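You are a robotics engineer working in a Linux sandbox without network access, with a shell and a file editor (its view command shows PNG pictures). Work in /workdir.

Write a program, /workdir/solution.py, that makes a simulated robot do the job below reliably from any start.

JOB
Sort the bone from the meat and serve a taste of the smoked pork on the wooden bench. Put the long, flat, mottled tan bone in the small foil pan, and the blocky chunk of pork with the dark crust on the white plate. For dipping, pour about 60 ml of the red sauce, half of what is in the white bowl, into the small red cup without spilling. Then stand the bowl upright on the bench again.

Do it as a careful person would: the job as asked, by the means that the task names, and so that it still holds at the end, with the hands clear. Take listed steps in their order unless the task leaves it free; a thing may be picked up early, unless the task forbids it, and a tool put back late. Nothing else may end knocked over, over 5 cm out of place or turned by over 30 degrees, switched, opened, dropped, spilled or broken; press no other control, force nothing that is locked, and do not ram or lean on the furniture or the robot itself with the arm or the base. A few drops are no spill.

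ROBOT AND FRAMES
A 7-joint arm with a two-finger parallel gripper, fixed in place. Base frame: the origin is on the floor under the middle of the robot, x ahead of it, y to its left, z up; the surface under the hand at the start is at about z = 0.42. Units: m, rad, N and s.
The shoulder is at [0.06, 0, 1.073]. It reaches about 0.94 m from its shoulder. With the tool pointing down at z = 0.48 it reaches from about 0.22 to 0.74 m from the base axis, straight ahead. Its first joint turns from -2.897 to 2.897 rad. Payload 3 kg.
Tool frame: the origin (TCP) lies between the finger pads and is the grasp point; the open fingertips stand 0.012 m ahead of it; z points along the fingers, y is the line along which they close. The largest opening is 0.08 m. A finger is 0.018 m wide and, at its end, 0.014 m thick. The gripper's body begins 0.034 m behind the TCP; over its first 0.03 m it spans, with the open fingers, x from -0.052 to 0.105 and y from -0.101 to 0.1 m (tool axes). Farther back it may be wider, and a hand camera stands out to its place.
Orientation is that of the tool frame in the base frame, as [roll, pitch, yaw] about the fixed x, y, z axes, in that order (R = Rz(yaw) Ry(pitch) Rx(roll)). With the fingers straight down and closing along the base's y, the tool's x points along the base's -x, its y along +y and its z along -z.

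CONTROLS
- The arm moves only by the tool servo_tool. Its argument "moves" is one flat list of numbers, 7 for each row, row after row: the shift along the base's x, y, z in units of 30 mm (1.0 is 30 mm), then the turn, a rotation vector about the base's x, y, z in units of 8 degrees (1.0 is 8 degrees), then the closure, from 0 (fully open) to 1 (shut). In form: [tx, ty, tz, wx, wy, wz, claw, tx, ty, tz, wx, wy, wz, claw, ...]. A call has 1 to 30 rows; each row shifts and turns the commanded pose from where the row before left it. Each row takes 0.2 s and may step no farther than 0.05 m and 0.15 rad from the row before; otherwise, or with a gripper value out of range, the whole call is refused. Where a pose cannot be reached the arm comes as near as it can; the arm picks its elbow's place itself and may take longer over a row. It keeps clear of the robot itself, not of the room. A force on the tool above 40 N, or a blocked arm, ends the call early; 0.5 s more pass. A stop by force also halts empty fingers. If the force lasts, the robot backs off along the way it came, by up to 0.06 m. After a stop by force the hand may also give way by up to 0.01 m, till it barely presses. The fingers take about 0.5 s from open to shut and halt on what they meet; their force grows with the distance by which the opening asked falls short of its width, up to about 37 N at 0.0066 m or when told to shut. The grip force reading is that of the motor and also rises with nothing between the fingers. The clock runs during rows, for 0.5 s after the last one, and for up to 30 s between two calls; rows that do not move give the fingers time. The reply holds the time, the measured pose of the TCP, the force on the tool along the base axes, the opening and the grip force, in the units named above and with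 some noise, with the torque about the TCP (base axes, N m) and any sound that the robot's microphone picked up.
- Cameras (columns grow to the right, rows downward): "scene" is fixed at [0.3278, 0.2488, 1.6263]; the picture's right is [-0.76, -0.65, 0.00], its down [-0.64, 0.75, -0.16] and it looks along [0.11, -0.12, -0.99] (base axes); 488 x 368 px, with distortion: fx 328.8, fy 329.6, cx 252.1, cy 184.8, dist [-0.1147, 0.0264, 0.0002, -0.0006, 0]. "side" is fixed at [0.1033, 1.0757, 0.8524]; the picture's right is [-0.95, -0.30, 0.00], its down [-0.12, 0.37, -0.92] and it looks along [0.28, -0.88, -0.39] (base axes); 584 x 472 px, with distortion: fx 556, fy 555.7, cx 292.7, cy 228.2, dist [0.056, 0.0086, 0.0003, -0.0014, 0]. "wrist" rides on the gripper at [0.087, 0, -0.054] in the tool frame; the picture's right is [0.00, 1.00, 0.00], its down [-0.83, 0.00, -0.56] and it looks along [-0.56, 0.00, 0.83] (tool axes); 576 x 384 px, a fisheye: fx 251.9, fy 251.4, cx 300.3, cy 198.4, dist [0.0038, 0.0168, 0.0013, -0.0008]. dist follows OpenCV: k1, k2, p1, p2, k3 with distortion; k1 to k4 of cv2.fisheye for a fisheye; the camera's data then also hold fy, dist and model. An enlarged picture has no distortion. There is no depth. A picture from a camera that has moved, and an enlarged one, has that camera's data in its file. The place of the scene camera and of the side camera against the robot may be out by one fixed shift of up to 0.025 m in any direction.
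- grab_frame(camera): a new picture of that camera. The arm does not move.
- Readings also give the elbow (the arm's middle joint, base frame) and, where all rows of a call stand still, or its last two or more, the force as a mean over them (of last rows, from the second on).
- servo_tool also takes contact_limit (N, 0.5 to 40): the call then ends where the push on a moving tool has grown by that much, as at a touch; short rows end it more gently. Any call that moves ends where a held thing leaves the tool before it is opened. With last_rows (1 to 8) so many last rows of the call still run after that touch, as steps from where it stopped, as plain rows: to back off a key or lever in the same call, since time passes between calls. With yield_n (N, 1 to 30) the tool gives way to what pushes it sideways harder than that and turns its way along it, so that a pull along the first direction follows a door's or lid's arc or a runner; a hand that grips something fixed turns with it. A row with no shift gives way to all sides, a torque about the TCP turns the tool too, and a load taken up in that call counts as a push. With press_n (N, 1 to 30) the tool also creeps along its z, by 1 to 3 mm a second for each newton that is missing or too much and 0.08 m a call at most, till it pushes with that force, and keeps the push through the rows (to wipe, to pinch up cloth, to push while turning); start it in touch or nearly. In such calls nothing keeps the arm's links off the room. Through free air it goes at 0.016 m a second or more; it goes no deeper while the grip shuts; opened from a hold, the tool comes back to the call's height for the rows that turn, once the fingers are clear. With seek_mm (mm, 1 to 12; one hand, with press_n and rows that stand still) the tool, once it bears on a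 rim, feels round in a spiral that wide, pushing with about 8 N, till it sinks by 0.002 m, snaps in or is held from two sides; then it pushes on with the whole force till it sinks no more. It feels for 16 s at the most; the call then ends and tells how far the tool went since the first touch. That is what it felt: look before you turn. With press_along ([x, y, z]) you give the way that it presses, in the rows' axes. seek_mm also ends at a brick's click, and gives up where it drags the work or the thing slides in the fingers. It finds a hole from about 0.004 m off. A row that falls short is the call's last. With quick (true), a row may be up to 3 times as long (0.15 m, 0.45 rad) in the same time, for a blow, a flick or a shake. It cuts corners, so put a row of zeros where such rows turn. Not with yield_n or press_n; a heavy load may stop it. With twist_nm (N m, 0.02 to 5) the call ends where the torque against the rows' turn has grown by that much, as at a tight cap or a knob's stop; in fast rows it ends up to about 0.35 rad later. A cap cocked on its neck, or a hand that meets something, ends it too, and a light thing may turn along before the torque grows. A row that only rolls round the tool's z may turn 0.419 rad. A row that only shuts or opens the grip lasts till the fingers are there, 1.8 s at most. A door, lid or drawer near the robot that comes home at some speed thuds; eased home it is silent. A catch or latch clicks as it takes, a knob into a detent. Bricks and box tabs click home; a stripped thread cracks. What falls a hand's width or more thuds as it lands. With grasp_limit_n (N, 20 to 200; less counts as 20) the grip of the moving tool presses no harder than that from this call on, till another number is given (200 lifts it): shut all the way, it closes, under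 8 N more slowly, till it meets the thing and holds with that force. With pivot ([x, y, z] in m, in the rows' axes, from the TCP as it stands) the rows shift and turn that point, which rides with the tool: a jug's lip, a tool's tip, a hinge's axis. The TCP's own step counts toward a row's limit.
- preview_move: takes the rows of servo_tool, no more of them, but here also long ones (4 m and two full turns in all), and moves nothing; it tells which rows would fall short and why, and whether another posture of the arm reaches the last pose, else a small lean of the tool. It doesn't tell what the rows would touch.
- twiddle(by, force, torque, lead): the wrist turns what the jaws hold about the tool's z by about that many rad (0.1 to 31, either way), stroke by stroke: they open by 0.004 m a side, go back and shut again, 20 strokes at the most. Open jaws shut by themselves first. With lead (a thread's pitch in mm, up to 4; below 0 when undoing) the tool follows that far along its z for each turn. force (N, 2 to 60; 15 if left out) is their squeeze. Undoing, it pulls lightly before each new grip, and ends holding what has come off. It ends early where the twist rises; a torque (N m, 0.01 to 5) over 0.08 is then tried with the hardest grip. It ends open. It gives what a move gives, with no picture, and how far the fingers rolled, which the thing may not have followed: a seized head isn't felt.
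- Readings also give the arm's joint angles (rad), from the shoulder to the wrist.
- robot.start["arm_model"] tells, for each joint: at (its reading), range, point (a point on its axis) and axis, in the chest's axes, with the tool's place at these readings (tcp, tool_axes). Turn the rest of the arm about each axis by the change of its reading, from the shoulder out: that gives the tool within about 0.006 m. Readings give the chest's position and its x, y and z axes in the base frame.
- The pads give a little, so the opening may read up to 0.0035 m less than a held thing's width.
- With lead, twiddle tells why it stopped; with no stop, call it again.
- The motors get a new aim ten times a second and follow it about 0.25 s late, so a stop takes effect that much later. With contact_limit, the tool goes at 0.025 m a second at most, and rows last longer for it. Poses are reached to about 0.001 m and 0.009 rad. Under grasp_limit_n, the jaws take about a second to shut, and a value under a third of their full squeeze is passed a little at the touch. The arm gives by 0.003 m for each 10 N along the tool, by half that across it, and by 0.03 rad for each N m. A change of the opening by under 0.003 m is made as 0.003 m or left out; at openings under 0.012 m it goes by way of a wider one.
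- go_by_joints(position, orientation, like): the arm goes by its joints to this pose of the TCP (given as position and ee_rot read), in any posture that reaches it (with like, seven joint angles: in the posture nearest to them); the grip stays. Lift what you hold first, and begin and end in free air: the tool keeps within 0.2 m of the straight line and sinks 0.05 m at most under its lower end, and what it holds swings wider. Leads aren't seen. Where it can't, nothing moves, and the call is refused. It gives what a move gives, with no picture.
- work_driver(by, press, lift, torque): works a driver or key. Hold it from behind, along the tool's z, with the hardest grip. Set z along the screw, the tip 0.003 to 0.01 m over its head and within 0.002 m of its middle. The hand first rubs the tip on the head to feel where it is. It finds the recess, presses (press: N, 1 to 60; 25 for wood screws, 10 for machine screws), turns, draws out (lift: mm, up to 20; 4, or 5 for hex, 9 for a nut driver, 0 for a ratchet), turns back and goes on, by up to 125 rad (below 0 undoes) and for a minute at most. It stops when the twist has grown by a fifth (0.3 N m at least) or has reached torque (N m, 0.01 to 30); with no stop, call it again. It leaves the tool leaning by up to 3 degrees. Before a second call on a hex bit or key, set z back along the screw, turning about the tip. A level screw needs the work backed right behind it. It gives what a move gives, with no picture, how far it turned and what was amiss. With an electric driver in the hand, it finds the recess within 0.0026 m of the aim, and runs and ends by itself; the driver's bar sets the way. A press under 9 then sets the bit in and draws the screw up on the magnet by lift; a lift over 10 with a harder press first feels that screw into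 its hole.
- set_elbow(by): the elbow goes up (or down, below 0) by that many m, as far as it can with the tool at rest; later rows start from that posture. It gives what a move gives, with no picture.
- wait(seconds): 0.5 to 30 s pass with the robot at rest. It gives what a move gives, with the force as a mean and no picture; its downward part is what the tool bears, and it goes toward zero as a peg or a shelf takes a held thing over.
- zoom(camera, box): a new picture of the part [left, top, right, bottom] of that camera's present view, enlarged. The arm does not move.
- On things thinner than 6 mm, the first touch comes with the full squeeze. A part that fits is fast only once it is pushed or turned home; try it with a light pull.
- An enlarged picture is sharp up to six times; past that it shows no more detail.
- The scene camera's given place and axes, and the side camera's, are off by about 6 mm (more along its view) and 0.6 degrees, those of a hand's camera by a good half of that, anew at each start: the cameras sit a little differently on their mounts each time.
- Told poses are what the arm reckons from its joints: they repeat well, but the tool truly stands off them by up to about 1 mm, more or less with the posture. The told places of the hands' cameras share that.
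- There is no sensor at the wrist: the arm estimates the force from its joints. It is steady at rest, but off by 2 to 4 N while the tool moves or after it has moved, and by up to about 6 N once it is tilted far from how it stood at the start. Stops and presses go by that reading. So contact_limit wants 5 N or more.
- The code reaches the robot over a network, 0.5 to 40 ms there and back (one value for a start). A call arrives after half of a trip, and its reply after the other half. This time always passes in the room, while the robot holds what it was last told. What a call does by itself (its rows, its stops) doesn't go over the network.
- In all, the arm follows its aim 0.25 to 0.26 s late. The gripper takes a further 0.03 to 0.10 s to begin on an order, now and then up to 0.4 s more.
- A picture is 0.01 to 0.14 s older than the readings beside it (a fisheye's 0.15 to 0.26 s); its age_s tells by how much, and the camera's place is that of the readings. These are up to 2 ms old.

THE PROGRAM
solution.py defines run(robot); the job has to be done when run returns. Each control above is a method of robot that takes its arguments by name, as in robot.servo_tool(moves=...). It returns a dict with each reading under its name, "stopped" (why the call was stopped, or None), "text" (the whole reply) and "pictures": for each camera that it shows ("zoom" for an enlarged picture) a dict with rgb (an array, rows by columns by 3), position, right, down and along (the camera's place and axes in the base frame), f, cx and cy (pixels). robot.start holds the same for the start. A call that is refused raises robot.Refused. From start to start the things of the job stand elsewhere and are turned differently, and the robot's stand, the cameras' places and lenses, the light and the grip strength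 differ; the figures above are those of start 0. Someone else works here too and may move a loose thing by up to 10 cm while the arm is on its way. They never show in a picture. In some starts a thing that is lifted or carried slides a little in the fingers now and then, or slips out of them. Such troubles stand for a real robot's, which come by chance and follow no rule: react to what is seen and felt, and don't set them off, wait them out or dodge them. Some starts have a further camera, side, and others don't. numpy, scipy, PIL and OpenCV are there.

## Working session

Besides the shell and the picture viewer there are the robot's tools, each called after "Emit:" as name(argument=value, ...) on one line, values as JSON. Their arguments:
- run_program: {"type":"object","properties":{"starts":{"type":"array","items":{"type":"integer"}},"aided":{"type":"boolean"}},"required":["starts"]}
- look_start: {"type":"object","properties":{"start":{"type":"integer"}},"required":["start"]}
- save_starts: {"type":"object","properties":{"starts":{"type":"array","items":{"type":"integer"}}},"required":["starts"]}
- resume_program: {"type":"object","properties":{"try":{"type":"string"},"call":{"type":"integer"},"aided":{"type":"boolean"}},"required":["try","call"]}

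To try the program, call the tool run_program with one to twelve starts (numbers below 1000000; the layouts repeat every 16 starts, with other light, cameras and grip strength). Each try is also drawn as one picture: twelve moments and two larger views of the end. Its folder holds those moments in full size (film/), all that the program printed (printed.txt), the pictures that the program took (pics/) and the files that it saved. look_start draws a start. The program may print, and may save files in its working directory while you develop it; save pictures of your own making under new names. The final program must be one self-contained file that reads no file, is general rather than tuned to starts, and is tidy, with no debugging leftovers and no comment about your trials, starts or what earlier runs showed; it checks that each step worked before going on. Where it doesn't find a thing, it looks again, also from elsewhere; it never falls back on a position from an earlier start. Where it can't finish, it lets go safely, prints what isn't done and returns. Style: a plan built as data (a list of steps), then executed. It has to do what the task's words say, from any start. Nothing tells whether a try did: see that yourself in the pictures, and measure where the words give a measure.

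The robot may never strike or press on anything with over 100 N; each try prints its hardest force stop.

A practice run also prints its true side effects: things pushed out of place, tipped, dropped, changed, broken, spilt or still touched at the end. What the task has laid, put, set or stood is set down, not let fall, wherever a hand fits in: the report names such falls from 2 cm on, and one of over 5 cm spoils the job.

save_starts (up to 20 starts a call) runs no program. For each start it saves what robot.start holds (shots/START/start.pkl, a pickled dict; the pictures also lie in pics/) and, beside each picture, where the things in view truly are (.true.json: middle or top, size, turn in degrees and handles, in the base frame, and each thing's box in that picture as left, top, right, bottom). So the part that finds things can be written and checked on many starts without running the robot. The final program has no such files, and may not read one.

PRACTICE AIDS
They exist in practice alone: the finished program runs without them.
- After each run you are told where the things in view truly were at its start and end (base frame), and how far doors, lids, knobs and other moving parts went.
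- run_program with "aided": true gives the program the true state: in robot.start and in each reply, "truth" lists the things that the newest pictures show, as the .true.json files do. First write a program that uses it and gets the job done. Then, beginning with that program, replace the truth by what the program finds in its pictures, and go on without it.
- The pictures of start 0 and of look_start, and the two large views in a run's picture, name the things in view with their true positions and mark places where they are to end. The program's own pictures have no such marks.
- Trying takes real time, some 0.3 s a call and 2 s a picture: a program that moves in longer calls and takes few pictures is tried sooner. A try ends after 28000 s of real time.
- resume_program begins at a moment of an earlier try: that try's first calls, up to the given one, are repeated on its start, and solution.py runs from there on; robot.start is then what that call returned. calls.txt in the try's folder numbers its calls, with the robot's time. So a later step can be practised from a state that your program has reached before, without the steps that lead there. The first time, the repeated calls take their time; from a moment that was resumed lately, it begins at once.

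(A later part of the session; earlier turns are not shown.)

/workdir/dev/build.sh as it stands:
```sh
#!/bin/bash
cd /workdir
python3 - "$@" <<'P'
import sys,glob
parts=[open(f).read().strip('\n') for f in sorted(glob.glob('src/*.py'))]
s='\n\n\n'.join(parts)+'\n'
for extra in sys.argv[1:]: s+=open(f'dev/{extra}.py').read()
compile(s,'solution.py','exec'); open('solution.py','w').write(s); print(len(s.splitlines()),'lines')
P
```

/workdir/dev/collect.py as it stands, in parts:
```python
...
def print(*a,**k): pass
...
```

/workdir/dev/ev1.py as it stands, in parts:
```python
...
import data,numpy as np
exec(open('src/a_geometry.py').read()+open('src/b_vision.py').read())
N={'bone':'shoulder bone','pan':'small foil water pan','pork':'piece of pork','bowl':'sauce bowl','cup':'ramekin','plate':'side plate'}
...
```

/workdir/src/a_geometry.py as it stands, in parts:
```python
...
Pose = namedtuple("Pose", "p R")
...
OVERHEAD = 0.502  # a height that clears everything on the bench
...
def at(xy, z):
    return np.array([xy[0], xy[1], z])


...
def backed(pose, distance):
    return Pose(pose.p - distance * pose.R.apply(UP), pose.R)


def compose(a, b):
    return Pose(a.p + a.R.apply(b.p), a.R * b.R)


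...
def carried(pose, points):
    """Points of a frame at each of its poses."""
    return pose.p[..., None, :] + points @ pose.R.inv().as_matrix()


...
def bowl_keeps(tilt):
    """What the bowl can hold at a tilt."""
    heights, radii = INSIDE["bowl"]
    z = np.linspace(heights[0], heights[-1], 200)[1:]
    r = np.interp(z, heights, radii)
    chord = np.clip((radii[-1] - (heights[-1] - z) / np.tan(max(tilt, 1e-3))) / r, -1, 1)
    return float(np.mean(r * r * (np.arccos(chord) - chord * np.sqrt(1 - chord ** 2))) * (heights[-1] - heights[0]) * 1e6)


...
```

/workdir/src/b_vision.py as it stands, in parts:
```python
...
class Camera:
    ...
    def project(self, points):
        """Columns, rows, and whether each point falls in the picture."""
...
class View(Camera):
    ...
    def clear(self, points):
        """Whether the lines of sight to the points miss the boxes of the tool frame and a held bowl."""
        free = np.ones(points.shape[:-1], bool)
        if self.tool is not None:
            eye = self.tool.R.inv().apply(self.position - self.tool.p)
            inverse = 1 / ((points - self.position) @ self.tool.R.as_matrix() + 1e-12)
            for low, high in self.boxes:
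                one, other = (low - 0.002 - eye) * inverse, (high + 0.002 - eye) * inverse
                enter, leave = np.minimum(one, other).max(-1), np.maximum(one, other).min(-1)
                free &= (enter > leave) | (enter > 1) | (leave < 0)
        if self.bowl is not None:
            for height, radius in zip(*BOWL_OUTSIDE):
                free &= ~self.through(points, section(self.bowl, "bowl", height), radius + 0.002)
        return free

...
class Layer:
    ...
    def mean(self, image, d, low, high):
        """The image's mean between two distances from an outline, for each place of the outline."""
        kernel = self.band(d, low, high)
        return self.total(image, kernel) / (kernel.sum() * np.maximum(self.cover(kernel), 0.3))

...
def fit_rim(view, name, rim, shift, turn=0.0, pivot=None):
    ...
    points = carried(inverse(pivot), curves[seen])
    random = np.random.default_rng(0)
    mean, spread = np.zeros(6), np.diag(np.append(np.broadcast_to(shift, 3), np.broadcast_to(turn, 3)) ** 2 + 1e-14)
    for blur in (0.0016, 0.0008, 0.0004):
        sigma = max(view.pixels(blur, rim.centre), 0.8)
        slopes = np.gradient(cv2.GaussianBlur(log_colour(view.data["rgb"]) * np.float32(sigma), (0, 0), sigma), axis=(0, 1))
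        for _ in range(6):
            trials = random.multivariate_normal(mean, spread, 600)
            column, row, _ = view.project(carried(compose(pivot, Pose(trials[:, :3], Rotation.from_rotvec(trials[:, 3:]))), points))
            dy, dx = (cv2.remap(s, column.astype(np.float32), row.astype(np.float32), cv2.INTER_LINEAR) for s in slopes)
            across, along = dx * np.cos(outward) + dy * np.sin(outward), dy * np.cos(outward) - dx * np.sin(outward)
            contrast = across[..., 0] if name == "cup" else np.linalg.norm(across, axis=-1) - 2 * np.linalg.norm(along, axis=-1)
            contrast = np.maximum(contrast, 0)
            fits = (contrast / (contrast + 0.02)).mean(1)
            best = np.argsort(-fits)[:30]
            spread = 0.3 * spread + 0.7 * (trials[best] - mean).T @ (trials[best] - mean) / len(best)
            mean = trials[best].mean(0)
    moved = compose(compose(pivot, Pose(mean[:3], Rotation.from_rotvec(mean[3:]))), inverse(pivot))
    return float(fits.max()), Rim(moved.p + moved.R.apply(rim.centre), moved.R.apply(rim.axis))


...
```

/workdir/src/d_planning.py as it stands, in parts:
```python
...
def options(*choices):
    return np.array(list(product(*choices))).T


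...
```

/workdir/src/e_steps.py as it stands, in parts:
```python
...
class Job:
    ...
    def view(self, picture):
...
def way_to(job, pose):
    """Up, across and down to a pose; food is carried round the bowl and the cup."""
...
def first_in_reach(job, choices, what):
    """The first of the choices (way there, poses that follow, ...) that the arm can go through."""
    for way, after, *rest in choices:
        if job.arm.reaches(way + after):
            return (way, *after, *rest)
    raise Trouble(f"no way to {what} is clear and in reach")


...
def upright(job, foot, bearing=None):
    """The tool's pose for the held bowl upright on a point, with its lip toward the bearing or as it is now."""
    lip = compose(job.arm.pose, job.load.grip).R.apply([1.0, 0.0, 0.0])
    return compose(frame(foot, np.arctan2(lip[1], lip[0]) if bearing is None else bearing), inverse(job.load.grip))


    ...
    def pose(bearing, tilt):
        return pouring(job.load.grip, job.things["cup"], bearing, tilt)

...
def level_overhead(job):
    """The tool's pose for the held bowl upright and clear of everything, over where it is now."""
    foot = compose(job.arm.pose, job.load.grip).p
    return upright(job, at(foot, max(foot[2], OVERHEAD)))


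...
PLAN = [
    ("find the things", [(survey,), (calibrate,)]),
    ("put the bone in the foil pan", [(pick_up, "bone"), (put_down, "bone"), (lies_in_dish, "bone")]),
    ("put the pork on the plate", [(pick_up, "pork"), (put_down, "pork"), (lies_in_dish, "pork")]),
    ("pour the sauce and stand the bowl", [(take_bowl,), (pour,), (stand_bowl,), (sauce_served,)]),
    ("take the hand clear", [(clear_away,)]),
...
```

```bash
cd /workdir && cat src/c_arm.py src/d_planning.py
```

```text
# ---------------------------------------------------------------- the arm

def blend(start, goal, share):
    """A pose on the way from one to the other, which turns about the vertical and keeps away from the robot's column."""
    swing = heading_of(goal) - heading_of(start)
    lean = (frame(0, -swing).R * goal.R * start.R.inv()).as_rotvec()
    p = start.p + share * (goal.p - start.p)
    return Pose(polar(azimuth(p), max(extent(p), min(extent(start.p), extent(goal.p), 0.36)), p[2]),
                frame(0, share * swing).R * Rotation.from_rotvec(share * lean) * start.R)


def between(start, goal, step, turn):
    """Poses that ease from one to the other, no farther apart than the step and the turn."""
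    marks = [blend(start, goal, share) for share in np.linspace(0, 1, 21)]
    rows = max(max(np.linalg.norm(b.p - a.p) / step, (b.R * a.R.inv()).magnitude() / turn) for a, b in zip(marks, marks[1:]))
    return [blend(start, goal, s * s * (3 - 2 * s)) for s in np.linspace(0, 1, int(30 * rows) + 2)[1:]]


def alike(one, other):
    """Whether both ends of the hand are at about the same places in two poses."""
    return all(np.linalg.norm(backed(one, d).p - backed(other, d).p) < 0.03 for d in (0.0, HAND))


class Arm:
    def __init__(self, robot):
        self.robot, self.state, self.claw = robot, robot.start, 0.0
        self.pace, self.blocked = BRISK, []  # blocked: poses at which the arm could not go on

    @property
    def pose(self):
        return Pose(np.array(self.state["position"]), Rotation.from_euler("xyz", self.state["ee_rot"]))

    @property
    def gap(self):
        return self.state["finger_gap"]

    def rows(self, poses):
        rows = []
        for last, pose in zip([self.pose] + poses, poses):
            rows += [*((pose.p - last.p) / 0.03), *((pose.R * last.R.inv()).as_rotvec() / np.radians(8)), self.claw]
        return [float(value) for value in rows]

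    def reaches(self, poses):
        legs = list(zip(poses[:1] + poses, poses))
        if any(alike(pose, stuck) for stuck in self.blocked for leg in legs for pose in between(*leg, *STEADY)):
            return False
        path = [p for a, b in zip([self.pose] + poses, poses) for p in between(a, b, 0.45, 1.4)]
        path = path if len(path) <= 30 else poses
        try:
            return "would fall short" not in self.robot.preview_move(moves=self.rows(path))
        except self.robot.Refused:
            return False

    def follow(self, poses, **options):
        """Runs through the poses and tells whether that was stopped."""
        for first in range(0, len(poses), 30):
            part = poses[first:first + 30]
            self.state = self.robot.servo_tool(moves=self.rows(part), **options)
            if self.state["stopped"]:
                return True
            if np.linalg.norm(self.pose.p - part[-1].p) > 0.012 or (self.pose.R * part[-1].R.inv()).magnitude() > 0.08:
                self.blocked.append(self.pose)
                raise Trouble("the arm fell short of a pose")
        return False

    def move(self, *goals):
        path = [p for a, b in zip((self.pose,) + goals, goals) for p in between(a, b, *self.pace)]
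        if self.follow(path + path[-1:]):
            why, here = self.state["stopped"], self.pose
            if "robot's body" in why:
                self.blocked.append(here)
                self.follow(between(here, Pose(here.p + 0.03 * toward(azimuth(here.p)), here.R), *self.pace))
            raise Trouble("a move was " + why.split(";")[0])

    def touch(self, goal, force, step=0.003):
        """Feels its way straight to the goal and tells whether it met something."""
        start = self.pose
        count = int(np.linalg.norm(goal.p - start.p) / step + 2)
        turn = (goal.R * start.R.inv()).as_rotvec()
        return self.follow([Pose(start.p + s * (goal.p - start.p), Rotation.from_rotvec(s * turn) * start.R)
                            for s in np.linspace(0, 1, count + 1)[1:]], contact_limit=force)

    def fingers(self, opening, rows=3):
        """Takes the fingers to an opening over a number of rows; where their tips catch, they go on a little higher."""
        for attempt in range(3):
            claws = 1 - np.clip(np.linspace(self.gap, np.clip(opening, 0, OPEN), rows + 1), 0, OPEN) / OPEN
            if attempt:
                self.claw = float(claws[0])
                self.follow([raised(self.pose, self.pose.p[2] + 0.0008)])
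            self.claw = float(claws[-1])
            self.state = self.robot.servo_tool(moves=[v for c in [*claws[1:], self.claw] for v in [0.0] * 6 + [float(c)]])
            if not self.state["stopped"]:
                return

    def rest(self, seconds):
        self.state = self.robot.wait(seconds=seconds)


# ---------------------------------------------------------------- choosing poses

def slack(pose):
    """Roughly the reach that is left at a low pose, where the shoulder's joint limit holds the elbow up."""
    elbow = SHOULDER + 0.299 * toward(azimuth(pose.p)) - 0.131 * UP
    along = pose.R.apply(UP)
    arm = elbow - pose.p + HAND * along
    height = (arm * along).sum(-1)
    return 0.388 - np.hypot(height, np.sqrt((arm * arm).sum(-1) - height ** 2) - WRIST)


def wrist_room(pose):
    """How far the arm's wrist stays from the robot's stand."""
    flange = backed(pose, HAND).p
    wrist = flange - WRIST * toward(azimuth(flange))
    return np.linalg.norm(np.maximum(np.abs(wrist) - STAND, 0), axis=-1)


def wrist_bend(pose):
    """How far the hand is bent back from the forearm, in the arm's plane. Its joint ends at about 0.58."""
    along, flange = pose.R.apply(UP), backed(pose, HAND).p
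    lean = np.arctan2((along * toward(azimuth(flange))).sum(-1), -along[..., 2])
    out, down = extent(flange) - WRIST * np.cos(lean), SHOULDER[2] - flange[..., 2] + WRIST * np.sin(lean)
    span = np.hypot(out, down)
    corner = np.arccos(np.clip((span ** 2 + FOREARM ** 2 - UPPER_ARM ** 2) / (2 * span * FOREARM), -1, 1))
    return lean + corner + FOREARM_KINK - np.arctan2(out, down)


def strain(pose):
    """A cost for a wrist that is turned far round, bent far back or drawn close to the stand."""
    twist = np.abs(heading_of(pose) - azimuth(pose.p))
    return (np.interp(twist, [0, 1.75, 2.5, np.pi], [0, 0.0035, 0.01, 0.2])
            + np.interp(wrist_bend(pose), [0.42, 0.52, 0.62, 0.8], [0.0, 0.006, 0.04, 0.4])
            + np.interp(wrist_room(pose), [0.05, 0.09, 0.11, 0.14], [0.3, 0.03, 0.004, 0.0]))


def hand_points(opening):
    """Points on the underside of the fingers, the hand's body and its camera."""
    slabs = [([-0.03, -0.101], [0.03, 0.101], -0.034), ([-0.052, -0.025], [0.105, 0.025], -0.034)]
    slabs += [(low[:2], high[:2], high[2]) for low, high in hand_boxes(opening)[1:]]
    return np.array([(x, y, z) for low, high, z in slabs
                     for x, y in product(*(np.linspace(a, b, int((b - a) / 0.022) + 2) for a, b in zip(low, high)))])


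def thing_points(name):
    """Points on the underside of a thing, in its own frame."""
    if name == "bowl":
        return np.concatenate([circle(Rim(z * UP, UP), r, np.linspace(0, 2 * np.pi, 24, endpoint=False))
                               for z, r in zip(*BOWL_OUTSIDE)])
    along = np.linspace(-1, 1, 5) * (0.064 if name == "bone" else 0.025)
    return np.array([(u, side * (bone_width(u) / 2 - 0.003 if name == "bone" else 0.025), 0.0)
                     for u in along for side in (-1, 1)])


def crowding(things, points):
    """A cost that grows as the points come near the things; it is prohibitive where they meet."""
    cost = 0.0
    for margin, price in ((0.0, 1.0), (0.004, 0.03), (0.008, 0.015), (0.012, 0.008), (0.018, 0.004), (0.026, 0.002)):
        top = surface(things, points, margin)
        cost = cost + price * ((top > BENCH) & (points[..., 2] < top + 0.001 + 0.3 * margin)).any(-1)
    return cost


def lift_needed(things, points, margin):
    return (surface(things, points, margin) - points[..., 2]).max(-1)


def ranked(poses, cost):
    """The cheapest of the poses as (cost, pose), best first."""
    return [(cost[k], Pose(poses.p[k], poses.R[int(k)])) for k in np.argsort(cost)[:30] if cost[k] < 0.5]


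def cheapest_first(entries):
    return [entry[1:] for entry in sorted(entries, key=lambda entry: entry[0]) if entry[0] < 0.5]


def options(*choices):
    return np.array(list(product(*choices))).T


def hover(pose, lowest):
    """The pose, raised until the point that hangs the given way under the TCP clears everything."""
    return raised(pose, max(OVERHEAD + lowest, pose.p[2] + 0.03))


def grasps(thing, others, now, misses):
    """Poses in which to take the bone across its width or the pork by two faces, as (cost, pose), best first."""
    if thing.name == "bone":  # its edge is thin, so the fingertips go down to the bench, lowest at its wide side
        turn, along, roll, pitch = options((0, np.pi), np.arange(-0.04, 0.041, 0.01), (-0.04, 0, 0.04), np.linspace(-0.2, 0.3, 6))
        depth = FINGERTIP * np.cos(pitch) + 0.042 * np.abs(roll) + 0.009 * np.abs(np.sin(pitch))
        cost = 0.15 * np.abs(along - (0.01, -0.01, 0.025)[misses % 3]) + 0.8 * np.abs(roll)
        cost += 0.015 * ramp(np.abs(along - 0.005), 0.015, 0.025)  # held by an end it is ill balanced
        cost += 0.04 * np.maximum(-pitch * np.cos(turn), 0) + 0.03 * np.maximum(-pitch, 0)
    else:
        turn, depth, roll, pitch = options(np.arange(4) * np.pi / 2, (0.03, 0.037), (-0.1, 0, 0.1), (-0.24, -0.12, 0, 0.12, 0.24))
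        along, cost = 0 * turn, 0.5 * (depth - 0.03)
    p = at(thing.xy, thing.base) + along[:, None] * toward(thing.yaw) + depth[:, None] * UP
    poses = Pose(p, pointing_down(thing.yaw + turn) * Rotation.from_rotvec(np.stack([roll, pitch, 0 * roll], 1)))
    give = 0.005 if thing.base > BENCH else 0.0  # in a dish the hand may touch its floor
    cost += crowding(others, carried(poses, hand_points(OPENING[thing.name])) + give * UP) + strain(poses)
    cost += 0.08 * np.abs(roll) + 0.03 * np.abs(pitch) + 3 * np.maximum(0.003 - slack(poses), 0)
    return ranked(poses, cost + 0.001 * np.abs(heading_of(poses) - heading_of(now)))


def taken(thing, pose, gap):
    """The thing as a load, drawn to the middle between fingers that have shut at the pose."""
    grip = compose(inverse(pose), frame(at(thing.xy, thing.base), thing.yaw))
    return Load(thing.name, Pose(grip.p * [1, 0, 1], grip.R), pose, gap)


def placings(load, dish, others, now):
    """Poses in which the load lies in the dish, or hangs as little over it as can be, as (cost, pose), best first."""
    shifts = np.arange(-0.04, 0.041, 0.01)
    turn, x, y, lean = options(np.radians(np.arange(-140, 141, 10 if load.name == "bone" else 35)), shifts, shifts,
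                               (0, 0.08, 0.16) if load.name == "bone" else (0, 0.05))
    outward = azimuth(dish.xy)
    yaw = outward + turn - heading_of(inverse(load.grip))
    lying = frame(at(dish.xy, BENCH) + np.stack([x, y, 0 * x], 1), yaw)
    lying = Pose(lying.p, tipped(outward, -lean) * lying.R)
    poses, body = compose(lying, inverse(load.grip)), carried(lying, thing_points(load.name))
    hand = carried(poses, hand_points(load.gap + RELEASE))
    rests = lift_needed([dish], body, 0.0)
    lift = np.max([rests, lift_needed([dish] + others, hand, 0.005) + 0.003, -slack(poses) / 0.72], 0)
    cost = lift + np.interp(lift - rests, [0.012, 0.017, 0.05], [0.0, 0.005, 0.14]) + lift_needed([dish], body, 0.005)
    cost += 0.08 * np.hypot(x, y) + 0.02 * lean + strain(poses) + 0.001 * np.abs(heading_of(poses) - heading_of(now))
    return ranked(Pose(poses.p + lift[:, None] * UP, poses.R), cost)


def food_grasps(thing, dish, others, now, misses):
    """The grasps, best first by how well the thing can then be laid in the dish."""
    found = []
    for cost, pose in grasps(thing, others + [dish], now, misses):
        ways = placings(taken(thing, pose, 0.045), dish, others, pose)
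        found.append((cost + (ways[0][0] if ways else 0.3), pose))
    return [pose for pose, in cheapest_first(found)]


def detour(start, goal, things):
    """Poses on the way, set aside so that a load that slips would land among the things and not in the sauce."""
    marks = [blend(start, goal, share) for share in np.linspace(0, 1, 5)]
    sideways = np.cross(UP, goal.p - start.p)
    if np.linalg.norm(sideways) < 0.1:
        return []
    offsets = options([0.0], *[np.arange(-0.2, 0.201, 0.025)] * 3, [0.0]).T
    corners = np.array([mark.p for mark in marks]) + offsets[..., None] * sideways / np.linalg.norm(sideways)
    legs = np.diff(corners, axis=1)
    points = corners[:, :-1, None] + np.linspace(0.05, 0.95, 10)[:, None] * legs[:, :, None]
    ring = toward(np.linspace(0, 2 * np.pi, 12, endpoint=False))[:, :2]
    patches = [thing.xy + RADIUS.get(thing.name, 0.07) * ring for thing in things] + [start.p[:2] + 0.05 * ring]
    sides = ConvexHull(np.concatenate(patches)).equations
    outside = (points[..., :2] @ sides[:, :2].T + sides[:, 2]).max(-1)
    risk = ramp(outside, -0.05, 0.0) + 5 * np.maximum(outside, 0) + 3 * ramp(np.abs(extent(points) - 0.5), 0.2, 0.23)
    risk += sum(ramp(distance_from(thing, points), 0.055, 0.015) for thing in things if thing.name in BRIM)
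    best = np.argmin((np.linalg.norm(legs, axis=-1) * (0.1 + risk.mean(-1))).sum(-1))
    return [Pose(corners[best, k], marks[k].R) for k in (1, 2, 3)]


def bowl_grip(side):
    """The bowl's pose in the tool frame when its wall is pinched across from the pouring lip, which lies along its x."""
    R = tipped(0.0, -BOWL_FLARE) * pointing_down(side * np.pi / 2)
    return inverse(Pose(np.array([0.0015 - RADIUS["bowl"], 0.0, HEIGHT["bowl"]]) + 0.016 * R.apply(UP), R))


def pouring(grip, cup, bearing, tilt):
    """The tool's pose for the bowl tilted toward the bearing, with its lip as low over the cup as it safely goes."""
    R = tipped(bearing, tilt) * frame(0, bearing).R
    lip = at(cup.xy, cup.base + HEIGHT["cup"]) - 0.012 * toward(bearing)
    bowl = Pose(lip - R.apply([RADIUS["bowl"], 0.0, HEIGHT["bowl"]]), R)
    lift = lift_needed([cup], carried(bowl, thing_points("bowl")), 0.008) + 0.008
    return compose(Pose(bowl.p + lift * UP, R), inverse(grip))


def bearings(grip, place):
    """Bearings of the bowl's lip for which the hand faces more or less away from the robot."""
    return azimuth(place) - heading_of(inverse(grip)) + np.radians(np.arange(-100, 101, 10))


def pour_ways(grip, cup, others):
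    """Bearings to pour along, as (cost, bearing), best first."""
    ways = []
    for bearing in bearings(grip, cup.xy):
        poses = [pouring(grip, cup, bearing, np.radians(tilt)) for tilt in (0, 22, 35, 50)]
        points = np.concatenate([carried(compose(pose, grip), thing_points("bowl")) for pose in poses])
        ways.append((crowding(others, points) + max(strain(pose) for pose in poses), bearing))
    return sorted(way for way in ways if way[0] < 0.5)


def bowl_grasps(bowl, cup, others, now):
    """Poses in which to pinch the bowl's wall, best first."""
    found = []
    for grip in (bowl_grip(1), bowl_grip(-1)):
        ways = pour_ways(grip, cup, others)
        for bearing in bearings(grip, bowl.xy) if ways else ():
            pose = compose(frame(at(bowl.xy, bowl.base), bearing), inverse(grip))
            cost = crowding(others + [cup], carried(pose, hand_points(OPENING["bowl"]))) + strain(pose) + ways[0][0]
            found.append((cost + 0.001 * abs(heading_of(pose) - heading_of(now)), pose, grip))
    return cheapest_first(found)
```

```bash
cd /workdir && cat src/e_steps.py
```

```text
# ---------------------------------------------------------------- looking

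class Job:
    """What the robot knows of the bench, and what it holds."""

    def __init__(self, robot):
        self.robot, self.arm = robot, Arm(robot)
        self.things, self.load = {}, None
        self.white, self.mount = bench_colour([robot.start["pictures"]["wrist"]]), np.zeros(3)
        self.misses, self.false_alarms = 0, 0  # grasps that failed; times that the cup only seemed to have moved
        self.fill = None  # ml in the bowl at first
        self.tilted, self.served = 0.0, 0.0  # the bowl's greatest tilt so far, and the ml in the cup

    def others(self, *names):
        """The things on the bench but for those named and the one that is held."""
        held = self.load.name if self.load else None
        return [thing for name, thing in self.things.items() if name not in names and name != held]

    def held_rim(self):
        bowl = compose(self.arm.pose, self.load.grip)
        return Rim(bowl.p + bowl.R.apply(HEIGHT["bowl"] * UP), bowl.R.apply(UP))

    def view(self, picture):
        boxes, bowl = list(hand_boxes(self.arm.gap)), None
        if self.load and self.load.name == "bowl":
            bowl = self.held_rim()
        elif self.load:
            points = thing_points(self.load.name)
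            for piece in (points[k:k + 4] for k in range(0, len(points) - 2, 2)):
                corners = carried(self.load.grip, np.concatenate([piece, piece + HEIGHT[self.load.name] * UP]))
                boxes.append((corners.min(0) - 0.003, corners.max(0) + 0.003))
        return View(picture, self.white, self.mount, self.arm.pose, boxes, bowl)

    def glance(self):
        return self.view(self.robot.grab_frame(camera="wrist")["pictures"]["wrist"])

    def close_up(self, view, name):
        """An enlarged picture of a vessel, from where the view was taken."""
        ring = circle(rim_of(self.things[name]), RADIUS[name] + 0.02, np.linspace(0, 2 * np.pi, 24))
        column, row, _ = view.project(ring)
        rows, columns = view.data["rgb"].shape[:2]
        box = np.clip([column.min(), row.min(), column.max(), row.max()], 0, [columns, rows] * 2)
        return self.view(self.robot.zoom(camera="wrist", box=[int(edge) for edge in box])["pictures"]["zoom"])

    def note(self, thing):
        """Takes a sighting if it is a sure one, or a fair one that confirms the last, and tells whether it was."""
        confirms = thing.name in self.things and unmoved(self.things[thing.name], thing, 0.006)
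        if thing.score < SURE[thing.name] * (0.5 if confirms else 1.0):
            return False
        dishes = [dish for dish in self.others(thing.name) if dish.name in HOLLOW and thing.name in DISH]
        self.things[thing.name] = thing._replace(base=float(surface(dishes, at(thing.xy, BENCH), 0.0)))
        return True

    def spot(self, name, view, reach=0.12):
        known = self.things[name]
        return self.note(locate(name, [view], known.xy, (reach, reach), known.base))


def survey(job, *names):
    """Searches the whole bench for the things, from ever more places."""
    missing, views = list(names or SURE), []
    job.arm.move(raised(job.arm.pose, max(job.arm.pose.p[2], 0.6)))
    for sweep in SWEEPS:
        for degrees, radius, z in sweep:
            job.arm.move(Pose(polar(np.radians(degrees), radius, z), pointing_down(np.radians(degrees))))
            views.append(job.glance())
        if not job.things:
            job.white = bench_colour([view.data for view in views])
        for view in views:
            view.white = job.white
        missing = [name for name in missing if not job.note(locate(name, views[-len(sweep):], (0.45, 0.0), (0.4, 0.7)))]
        if not missing:
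            return
    raise Trouble("not found: " + ", ".join(missing))


def vantage(job, name, turn=0.0, z=0.61):
    """A pose from which the wrist camera has the thing in full view, and which keeps a held bowl upright."""
    place = job.things[name].xy
    R = pointing_down(azimuth(place) + turn)
    if job.load and job.load.name == "bowl":
        grip = inverse(job.load.grip)
        R = frame(0, azimuth(place) + turn - heading_of(grip)).R * grip.R
    poses = [Pose(polar(azimuth(place), np.clip(extent(place), least, 0.68), z), R) for least in (0.33, 0.355, 0.38)]
    return next((pose for pose in poses if wrist_bend(pose) < 0.52), poses[-1])


def look(job, name, turn=0.0):
    """Looks at a thing from above, following it if it has moved. Gives the view, or None if it isn't there."""
    for _ in range(3):
        before, now = job.things[name], job.arm.pose
        job.arm.move(raised(now, max(now.p[2], 0.56)), vantage(job, name, turn))
        view = job.glance()
        if not job.spot(name, view):
            break
        if np.linalg.norm(job.things[name].xy - before.xy) < 0.03:
            return view
    return None


def inspect(job, name):
    """Looks for a thing from several sides and, with an empty hand, all over the bench. Gives the view."""
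    now = job.arm.pose
    first = np.clip(heading_of(now) - azimuth(now.p), -1.0, 1.0) if job.load else 0.0
    for turn in (first, first + 0.7, first - 0.7):
        if name not in job.things or turn < first and not job.load:
            survey(job, name)
        view = look(job, name, turn)
        if view:
            return view
    raise Trouble(f"the {name} is not to be seen")


def look_around(job, name, reach):
    """Looks at a thing and at all that stands within the reach of its middle."""
    inspect(job, name)
    neighbours = [thing.name for thing in job.others(name) if distance_from(thing, job.things[name].xy) < reach]
    for neighbour in neighbours:
        look(job, neighbour)


def measure_rim(job, name, view):
    """A vessel's rim in an enlarged picture, with that picture; no rim where it doesn't fit well."""
    close = job.close_up(view, name)
    fit, rim = fit_rim(close, name, rim_of(job.things[name]), [0.003, 0.003, 0.005])
    return (rim if fit > 0.45 else None), close


def calibrate(job):
    """Finds how the wrist camera sits on its mount, from where the cup's rim appears as the hand turns."""
    for _ in range(2):
        inspect(job, "cup")
        equations, centres = [], []
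        for turn, z in ((0.0, 0.61), (-0.9, 0.58), (0.9, 0.58)):
            job.arm.move(vantage(job, "cup", turn, z))
            view = job.glance()
            rim = measure_rim(job, "cup", view)[0] if job.spot("cup", view, 0.02) else None
            if rim is not None:
                equations.append(np.hstack([-view.axes, np.eye(3)[:, :2]]))
                centres.append(rim.centre - rim_of(job.things["cup"]).centre * UP)
        if len(centres) == 3:
            equations, centres = np.vstack(equations), np.concatenate(centres)
            solution = np.linalg.lstsq(equations, centres, rcond=None)[0]
            if np.abs(equations @ solution - centres).max() < 0.003 and np.linalg.norm(solution[:3]) < 0.02:
                job.mount = solution[:3]
                return


def sauce_seen(job, name):
    """The ml in the bowl or the cup as it stands on the bench; None if no level shows from any side."""
    view = inspect(job, name)
    for turn in (0.9, -0.9, None):
        rim, close = measure_rim(job, name, view) if view else (None, None)
        ml = sauce_in(close, name, rim) if rim else None
        if ml is not None or turn is None:
            return ml
        view = look(job, name, turn)


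def unmoved(before, after, tolerance):
    period = {"bone": 2 * np.pi, "pan": np.pi, "pork": np.pi / 2}.get(before.name, 1e-9)
    return np.linalg.norm(after.xy - before.xy) < tolerance and abs(wrap(after.yaw - before.yaw, period)) < 25 * tolerance


def elsewhere(known, seen, view, tolerance, margin):
    """Whether a sighting is at another place than the known one, and fits the view better than that by the margin."""
    here = search(known.name, [view], known.xy, (tolerance / 2,) * 2, 0.002, [known.yaw], known.base)
    return not unmoved(known, seen, tolerance) and seen.score > margin * here.score


def approach(job, name, plan):
    """Goes to wait over a thing until two looks show it where it was planned for. The plan gives (way there, ...)."""
    for attempt in range(6):
        planned, chosen = job.things[name], plan()
        job.arm.move(*chosen[0])
        for reach in (0.12, 0.03):
            view = job.glance()
            if not job.spot(name, view, reach):
                inspect(job, name)
                break
            if elsewhere(planned, job.things[name], view, 0.004, 1.15 + 0.15 * attempt):
                break
        else:
            job.things[name] = planned
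            return chosen[1:]
    raise Trouble(f"the {name} is not where it was at each look")


# ---------------------------------------------------------------- handling

def way_to(job, pose):
    """Up, across and down to a pose; food is carried round the bowl and the cup."""
    now = job.arm.pose
    way = [raised(now, pose.p[2])] if now.p[2] < pose.p[2] - 0.004 else []
    if job.load:
        way += detour(way[0] if way else now, pose, job.others())
    return way + [pose]


def first_in_reach(job, choices, what):
    """The first of the choices (way there, poses that follow, ...) that the arm can go through."""
    for way, after, *rest in choices:
        if job.arm.reaches(way + after):
            return (way, *after, *rest)
    raise Trouble(f"no way to {what} is clear and in reach")


def has_moved(job, name):
    """Whether the thing shows clearly better at another place than where it is thought to be."""
    known, view = job.things[name], job.glance()
    seen = locate(name, [view], known.xy, (0.1, 0.1), known.base)
    return elsewhere(known, seen, view, 0.012, 1.4) and job.note(seen)


def seize(job, name, grasp, widths):
    """Goes down to the grasp and shuts the fingers, if the thing is still there."""
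    arm, start, opening = job.arm, job.arm.pose, job.arm.gap
    try:
        met = arm.touch(backed(grasp, 0.003), 8)
        if met or has_moved(job, name):
            raise Trouble(f"the hand met something on its way to the {name}" if met else f"the {name} has moved")
        arm.touch(grasp, 5, 0.0007)
        height = arm.pose.p[2]
        arm.fingers(0.0, 6)
        if not widths[0] < arm.gap < widths[1] or arm.pose.p[2] > height + 0.005:
            arm.fingers(opening)
            raise Trouble(f"the fingers did not close on the {name}")
    except Trouble:
        job.misses += 1
        arm.move(start)
        raise


def still_held(job):
    if job.arm.gap < SHUT:
        name, job.load, job.misses = job.load.name, None, job.misses + 1
        job.things[name] = job.things[name]._replace(xy=job.arm.pose.p[:2], base=BENCH)
        raise Trouble(f"the {name} slipped out of the fingers")


def pick_up(job, name):
    arm, dish = job.arm, DISH[name]
    look_around(job, name, 0.125)

    def plan():
        poses = food_grasps(job.things[name], job.things[dish], job.others(name, dish), arm.pose, job.misses)
        return first_in_reach(job, ((way_to(job, hover(pose, FINGERTIP)), [pose]) for pose in poses), f"take the {name}")

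    grasp, = approach(job, name, plan)
    arm.fingers(OPENING[name], 1)
    seize(job, name, grasp, (0.018, 0.066))
    job.load, arm.pace = taken(job.things[name], arm.pose, arm.gap), STEADY
    arm.move(hover(arm.pose, job.load.grip.p[2]))
    still_held(job)


def release(job):
    """Opens the fingers a little, eases them back and opens them wider, so that they take nothing along."""
    arm, pose = job.arm, job.arm.pose
    arm.fingers(arm.gap + RELEASE, 6)
    job.load, arm.pace = None, GENTLE
    arm.move(backed(pose, 0.022))
    arm.fingers(arm.gap + 2 * RELEASE)
    arm.pace = BRISK
    arm.move(backed(pose, 0.032), backed(pose, max(OVERHEAD + 0.02 - pose.p[2], 0.05)))


def lower(job, pose, beyond):
    """Lowers the load until it rests, a little beyond the pose if need be and possible. Gives the height left over."""
    deeper = raised(pose, pose.p[2] - beyond)
    job.arm.touch(deeper if job.arm.reaches([deeper]) else pose, 6)
    still_held(job)
    return job.arm.pose.p[2] - pose.p[2]


def put_down(job, name):
    arm, load, dish = job.arm, job.load, DISH[name]

    def lookout(pose):
        """Where the dish's end under the camera shows past the load."""
        p = at(job.things[dish].xy, hover(pose, load.grip.p[2]).p[2] + 0.012) - 0.03 * toward(heading_of(pose))
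        return Pose(polar(azimuth(p), min(extent(p), 0.67), p[2]), pose.R)

    def plan():
        still_held(job)
        poses = placings(load, job.things[dish], job.others(dish), arm.pose)
        return first_in_reach(job, ((way_to(job, lookout(pose)), [pose]) for _, pose in poses), f"put the {name} down")

    for _ in range(4):
        pose, = approach(job, dish, plan)
        above = hover(pose, load.grip.p[2])
        arm.move(above)
        if not has_moved(job, dish) and lower(job, pose, 0.003) < 0.018:
            lying = compose(arm.pose, load.grip)
            release(job)
            job.note(job.things[name]._replace(xy=lying.p[:2]))
            return
        arm.move(above)
    raise Trouble(f"the way into the {dish} is not clear")


def lies_in_dish(job, name):
    dish = DISH[name]
    view = inspect(job, dish)
    if not job.spot(name, view):
        inspect(job, name)
    if distance_from(job.things[dish], job.things[name].xy) > -0.035:
        raise Trouble(f"the {name} lies beside the middle of the {dish}")


def feel_bowl(job):
    """Measures how the bowl sits in the fingers, and gives the view that was taken for it."""
    still_held(job)
    view, tool = job.glance(), job.arm.pose
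    bare = View(view.data, job.white, job.mount, tool, hand_boxes(job.arm.gap))
    fit, rim = 0.0, job.held_rim()
    for width in (2.5, 5.0, 9.0, 3.5):
        trial = fit_rim(bare, "bowl", rim, width * PLAY[0], width * PLAY[1], tool)
        if trial[0] > max(fit, 0.42):
            fit, rim = trial
    lip = rim.centre - tool.p
    lip -= (lip @ rim.axis) * rim.axis
    lip /= np.linalg.norm(lip)
    R = Rotation.from_matrix(np.stack([lip, np.cross(rim.axis, lip), rim.axis], 1))
    job.load = job.load._replace(grip=compose(inverse(tool), Pose(section(rim, "bowl", 0.0).centre, R)))
    return job.view(view.data)


def upright(job, foot, bearing=None):
    """The tool's pose for the held bowl upright on a point, with its lip toward the bearing or as it is now."""
    lip = compose(job.arm.pose, job.load.grip).R.apply([1.0, 0.0, 0.0])
    return compose(frame(foot, np.arctan2(lip[1], lip[0]) if bearing is None else bearing), inverse(job.load.grip))


def take_bowl(job):
    arm = job.arm
    look_around(job, "cup", 0.17)
    if job.fill is None:
        job.fill = sauce_seen(job, "bowl") or 2 * MEASURE
    else:
        inspect(job, "bowl")
    arm.fingers(OPENING["bowl"], 1)

    def plan():
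        ways = bowl_grasps(job.things["bowl"], job.things["cup"], job.others("bowl", "cup"), arm.pose)
        return first_in_reach(job, ((way_to(job, backed(pose, 0.052)), [pose], grip) for pose, grip in ways), "take the bowl")

    grasp, grip = approach(job, "bowl", plan)
    seize(job, "bowl", grasp, (SHUT, 0.012))
    job.load, arm.pace = Load("bowl", grip, arm.pose, arm.gap), GENTLE
    foot = at(job.things["bowl"].xy, BENCH + 0.025)
    arm.move(upright(job, foot))
    feel_bowl(job)
    arm.move(level_overhead(job))


def firmly_held(job):
    """Like feel_bowl, but the fingers must still cover enough of the bowl's wall."""
    view, grip = feel_bowl(job), job.load.grip
    if FINGERTIP - carried(grip, np.array([[-RADIUS["bowl"], 0.0, HEIGHT["bowl"]]]))[0, 2] < HOLD:
        raise Trouble("the bowl is sliding out of the fingers")
    return view


def kept(job):
    """The ml that the bowl should still hold, going by how far it has been tilted."""
    return min(job.fill, bowl_keeps(job.tilted))


def lacking(job):
    """The ml still to be served of the measure asked for, which is to be half of the bowl."""
    return (MEASURE + job.fill / 2) / 2 - job.served


def read_cup(job):
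    """Looks at the cup and reads its level, as far as that agrees with the bowl's tilt."""
    if kept(job) == job.fill:
        inspect(job, "cup")
        return
    expected, seen = job.fill - kept(job), sauce_seen(job, "cup")
    job.served = expected if seen is None else float(np.clip(seen, expected - 25, expected + 25))


def cup_under_lip(job, view):
    """Whether the cup's rim shows past the bowl where it should; less is asked each time that it had not moved after all."""
    rim = rim_of(job.things["cup"])
    fit, seen = fit_rim(view, "cup", rim, [0.002, 0.002, 0.0005])
    miss = np.linalg.norm(seen.centre[:2] - rim.centre[:2])
    return fit > 0.38 - 0.12 * job.false_alarms and miss < 0.01 + 0.005 * job.false_alarms


def tip(job, last):
    """Tilts the bowl over the cup to the given angle, lets it drain and tilts it back. Tells whether the cup stayed under it."""
    arm, first = job.arm, tilt_keeping(kept(job)) - TILT_STEP
    safe = tilt_keeping(job.fill) - np.radians(8)

    def pose(bearing, tilt):
        return pouring(job.load.grip, job.things["cup"], bearing, tilt)

    def choices():
        for _, bearing in pour_ways(job.load.grip, job.things["cup"], job.others("cup")):
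            foot = compose(pose(bearing, safe), job.load.grip).p
            yield [level_overhead(job), upright(job, at(foot, OVERHEAD), bearing)], [pose(bearing, safe), pose(bearing, last + 0.05)], bearing

    firmly_held(job)
    way, *_, bearing = first_in_reach(job, choices(), "pour")
    arm.move(*way)
    try:
        for tilt in (safe, first):
            firmly_held(job)
            arm.move(pose(bearing, tilt))
        for tilt in [*np.linspace(first, last, int((last - first) / TILT_STEP) + 2)[1:], last]:
            if not cup_under_lip(job, firmly_held(job)):
                return False
            arm.move(pose(bearing, tilt))
        arm.rest(DRAIN)
        return True
    finally:
        if job.load:
            job.tilted = max(job.tilted, np.arccos(job.held_rim().axis[2]))
            arm.move(pose(bearing, safe))
            arm.move(level_overhead(job))


def pour(job):
    """Pours in rounds, each for most of what the cup still lacks, and looks at the cup between them."""
    read_cup(job)
    for _ in range(7):
        if lacking(job) < 4:
            return
        cup = job.things["cup"]
        stayed = tip(job, tilt_keeping(kept(job) - min(2 + lacking(job), 11 + 0.5 * lacking(job))))
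        read_cup(job)
        job.false_alarms += not stayed and unmoved(cup, job.things["cup"], 0.005)
    raise Trouble("too little sauce comes out")


def level_overhead(job):
    """The tool's pose for the held bowl upright and clear of everything, over where it is now."""
    foot = compose(job.arm.pose, job.load.grip).p
    return upright(job, at(foot, max(foot[2], OVERHEAD)))


def stand_bowl(job):
    """Stands the bowl where it was taken from, or on the nearest free spot."""
    arm, home = job.arm, job.things["bowl"]
    arm.move(level_overhead(job))
    x, y = options(*[np.arange(-0.12, 0.121, 0.02)] * 2)
    feet = at(home.xy, BENCH) + np.stack([x, y, 0 * x], 1)
    cost = crowding(job.others(), feet[:, None] + thing_points("bowl")) + 0.5 * np.hypot(x, y)
    turn = heading_of(job.load.home) - heading_of(inverse(job.load.grip))
    for _ in range(4):
        foot = feet[np.argmin(cost)]
        cost += np.linalg.norm(feet - foot, axis=1) < 0.035
        arm.move(upright(job, at(foot, OVERHEAD), turn))
        feel_bowl(job)
        arm.move(upright(job, at(foot, OVERHEAD)))
        if lower(job, upright(job, foot), 0.006) < 0.007:
            job.things["bowl"] = home._replace(xy=foot[:2])
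            release(job)
            return
        arm.move(level_overhead(job))
    raise Trouble("the bowl finds no free spot")


def sauce_served(job):
    """Checks that the bowl stands upright on the bench and that the cup holds its measure."""
    if sauce_seen(job, "bowl") is None:
        raise Trouble("the bowl is not seen to stand with sauce in it")
    read_cup(job)
    print(f"About {job.served:.0f} ml of sauce are in the cup.")
    if lacking(job) > 10:
        raise Trouble("the cup holds too little")


def clear_away(job):
    pose = job.arm.pose
    job.arm.move(raised(pose, max(pose.p[2], 0.7)))


def put_back(job):
    """Sets down what is held, where it was taken from."""
    still_held(job)
    if job.load.name == "bowl":
        stand_bowl(job)
    else:
        job.arm.move(*way_to(job, hover(job.load.home, job.load.grip.p[2])))
        lower(job, job.load.home, 0.002)
        release(job)


def let_go(job):
    job.arm.rest(0.5)
    for _ in range(TRIES):
        if not job.load:
            job.arm.pace = BRISK
            return
        try:
            put_back(job)
        except (Trouble, job.robot.Refused) as trouble:
            print(f"While letting go: {trouble}.")


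# ---------------------------------------------------------------- the plan

PLAN = [
    ("find the things", [(survey,), (calibrate,)]),
    ("put the bone in the foil pan", [(pick_up, "bone"), (put_down, "bone"), (lies_in_dish, "bone")]),
    ("put the pork on the plate", [(pick_up, "pork"), (put_down, "pork"), (lies_in_dish, "pork")]),
    ("pour the sauce and stand the bowl", [(take_bowl,), (pour,), (stand_bowl,), (sauce_served,)]),
    ("take the hand clear", [(clear_away,)]),
]


def carry_out(job, title, actions):
    """Tries a step until its checks pass, letting go after each trouble, and tells whether they did."""
    for _ in range(TRIES):
        if job.load:
            break
        try:
            for action, *arguments in actions:
                action(job, *arguments)
            return True
        except (Trouble, job.robot.Refused) as trouble:
            print(f"Trying to {title}: {trouble}.")
            let_go(job)
    return False


def run(robot):
    job = Job(robot)
    undone = [title for title, actions in PLAN if not carry_out(job, title, actions)]
    print("Not done: " + "; ".join(undone) + "." if undone else "The job is done.")
```

```bash
cd /workdir && dev/build.sh && python3 - <<'P'
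import ast,re,collections
s=open('solution.py').read()
t=ast.parse(s)
names=collections.Counter(re.findall(r'[A-Za-z_][A-Za-z_0-9]*',s))
defs=[]
for n in ast.walk(t):
    if isinstance(n,(ast.FunctionDef,ast.ClassDef)): defs.append(n.name)
for n in t.body:
    if isinstance(n,ast.Assign):
        for x in ast.walk(n.targets[0]):
            if isinstance(x,ast.Name): defs.append(x.id)
print('unused',[d for d in defs if names[d]<2])
# unused locals
for f in ast.walk(t):
    if isinstance(f,ast.FunctionDef):
        st={x.id for x in ast.walk(f) if isinstance(x,ast.Name) and isinstance(x.ctx,ast.Store)}|{a.arg for a in f.args.args}
        ld={x.id for x in ast.walk(f) if isinstance(x,ast.Name) and isinstance(x.ctx,ast.Load)}
        u=st-ld-{'_','self'}
        if u: print(f.name,u)
for i,l in enumerate(s.splitlines(),1):
    if len(l)>125: print(i,len(l),l[:60])
P
python3 -m pyflakes solution.py 2>&1 | head; grep -n "#" solution.py
```

```text
1317 lines
unused ['run']
461 132             column, row, _ = view.project(carried(compose(pi
464 128             contrast = across[..., 0] if name == "cup" else 
674 130         turn, along, roll, pitch = options((0, np.pi), np.ar
680 130         turn, depth, roll, pitch = options(np.arange(4) * np
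1130 126         return first_in_reach(job, ((way_to(job, backed(pose
1177 129     """Tilts the bowl over the cup to the given angle, lets 
1187 142             yield [level_overhead(job), upright(job, at(foot
python3.13: No module named pyflakes
17:Load = namedtuple("Load", "name grip home gap")  # grip: its pose in the tool frame; home: where it was taken from
22:STAND = np.array([0.16, 0.2, 0.74])  # a front corner of the top of the robot's stand
24:WRIST, HAND = 0.088, 0.207  # from the wrist across to the tool's axis, and along that to the TCP
26:SHUT = 0.0015  # below this opening the fingers are empty
27:OPENING = {"bone": 0.066, "pork": OPEN, "bowl": 0.04}  # with which the fingers go round a thing, or the bowl's wall
28:RELEASE = 0.014  # how much wider the fingers go to let go in a dish
29:# The largest shift and turn in a row: with an empty hand, with food and with the bowl of sauce.
32:HOLD = 0.016  # the least of the bowl's wall that the fingers are to cover
33:OVERHEAD = 0.502  # a height that clears everything on the bench
38:TILT_STEP, DRAIN = np.radians(3), 4.0  # the bowl is tilted step by step, then drains for so many seconds
39:# The score from which a sighting counts.
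41:PLATE_GLOW = np.float32([-0.06, -0.08, 0.0])  # how the light thrown back by the plate pales what lies on it
42:# Places to search the bench from: azimuth in degrees, distance from the shoulder's axis, height.
49:# Height of a dish's surface against the signed distance from its outline.
52:# Radius against height over the foot.
56:BRIM = {"bowl": 0.045, "cup": 0.0335}  # the highest sauce level to look for; over it the cup has a ledge
60:PLAY = np.array([[0.0012, 0.0004, 0.0012], [0.016, 0.03, 0.008]])  # how the pinched bowl shifts and turns, in tool axes
61:CUP_LINING = 0.0432  # the radius at which the white of the cup's rim meets its red
68:# ---------------------------------------------------------------- geometry
215:# ---------------------------------------------------------------- pictures
296:        colour[..., :2] -= 0.04 * np.clip(colour[..., 2:], -1, 0)  # shade is bluer than sunlight
314:    return ramp(a + b, -0.08, -0.2) * ramp(light, -0.9, -0.5)  # foil, which mirrors the sky
488:# ---------------------------------------------------------------- the arm
514:        self.pace, self.blocked = BRISK, []  # blocked: poses at which the arm could not go on
586:# ---------------------------------------------------------------- choosing poses
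673:    if thing.name == "bone":  # its edge is thin, so the fingertips go down to the bench, lowest at its wide side
677:        cost += 0.015 * ramp(np.abs(along - 0.005), 0.015, 0.025)  # held by an end it is ill balanced
684:    give = 0.005 if thing.base > BENCH else 0.0  # in a dish the hand may touch its floor
785:# ---------------------------------------------------------------- looking
794:        self.misses, self.false_alarms = 0, 0  # grasps that failed; times that the cup only seemed to have moved
795:        self.fill = None  # ml in the bowl at first
796:        self.tilted, self.served = 0.0, 0.0  # the bowl's greatest tilt so far, and the ml in the cup
973:# ---------------------------------------------------------------- handling
1288:# ---------------------------------------------------------------- the plan
```

```bash
cd /workdir && cp -r src /tmp/src_before_tidy && python3 - <<'P'
import re
def sub(f,a,b):
    s=open(f).read(); assert s.count(a)==1,(f,a,s.count(a)); open(f,'w').write(s.replace(a,b))
sub('src/b_vision.py','''            column, row, _ = view.project(carried(compose(pivot, Pose(trials[:, :3], Rotation.from_rotvec(trials[:, 3:]))), points))
''','''            poses = compose(pivot, Pose(trials[:, :3], Rotation.from_rotvec(trials[:, 3:])))
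            column, row, _ = view.project(carried(poses, points))
''')
sub('src/b_vision.py','''            contrast = across[..., 0] if name == "cup" else np.linalg.norm(across, axis=-1) - 2 * np.linalg.norm(along, axis=-1)
            contrast = np.maximum(contrast, 0)
''','''            plain = np.linalg.norm(across, axis=-1) - 2 * np.linalg.norm(along, axis=-1)
            contrast = np.maximum(across[..., 0] if name == "cup" else plain, 0)
''')
sub('src/d_planning.py','''        turn, along, roll, pitch = options((0, np.pi), np.arange(-0.04, 0.041, 0.01), (-0.04, 0, 0.04), np.linspace(-0.2, 0.3, 6))
''','''        turn, along, roll, pitch = options((0, np.pi), np.arange(-0.04, 0.041, 0.01), (-0.04, 0, 0.04),
                                           np.linspace(-0.2, 0.3, 6))
''')
sub('src/d_planning.py','''        turn, depth, roll, pitch = options(np.arange(4) * np.pi / 2, (0.03, 0.037), (-0.1, 0, 0.1), (-0.24, -0.12, 0, 0.12, 0.24))
''','''        turn, depth, roll, pitch = options(np.arange(4) * np.pi / 2, (0.03, 0.037), (-0.1, 0, 0.1),
                                           np.linspace(-0.24, 0.24, 5))
''')
sub('src/e_steps.py','''        return first_in_reach(job, ((way_to(job, backed(pose, 0.052)), [pose], grip) for pose, grip in ways), "take the bowl")
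''','''        choices = ((way_to(job, backed(pose, 0.052)), [pose], grip) for pose, grip in ways)
        return first_in_reach(job, choices, "take the bowl")
''')
sub('src/e_steps.py','''    """Tilts the bowl over the cup to the given angle, lets it drain and tilts it back. Tells whether the cup stayed under it."""
''','''    """Tilts the bowl to an angle, lets it drain and tilts it back. Tells whether the cup stayed under its lip."""
''')
sub('src/e_steps.py','''            yield [level_overhead(job), upright(job, at(foot, OVERHEAD), bearing)], [pose(bearing, safe), pose(bearing, last + 0.05)], bearing
''','''            way = [level_overhead(job), upright(job, at(foot, OVERHEAD), bearing)]
            yield way, [pose(bearing, safe), pose(bearing, last + 0.05)], bearing
''')
sub('src/e_steps.py','''    """Whether the cup's rim shows past the bowl where it should; less is asked each time that it had not moved after all."""
''','''    """Whether the cup's rim shows past the bowl where it should; each false alarm makes the test milder."""
''')
sub('src/a_geometry.py','''    return float(np.mean(r * r * (np.arccos(chord) - chord * np.sqrt(1 - chord ** 2))) * (heights[-1] - heights[0]) * 1e6)
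''','''    segments = r * r * (np.arccos(chord) - chord * np.sqrt(1 - chord ** 2))
    return float(segments.mean() * (heights[-1] - heights[0]) * 1e6)
''')
sub('src/b_vision.py','''            inverse = 1 / ((points - self.position) @ self.tool.R.as_matrix() + 1e-12)
''','''            scale = 1 / ((points - self.position) @ self.tool.R.as_matrix() + 1e-12)
''')
sub('src/b_vision.py','''(low - 0.002 - eye) * inverse, (high + 0.002 - eye) * inverse''','''(low - 0.002 - eye) * scale, (high + 0.002 - eye) * scale''')
P
dev/build.sh && awk 'length>124{print FILENAME": "FNR": "length}' solution.py; grep -nE "open\(|pickle|truth|import os|imwrite|time\.sleep" solution.py; python3 -c "import solution; print(solution.PLAN[0][0])"
```

```text
1323 lines
solution.py: 504: 125
find the things
```

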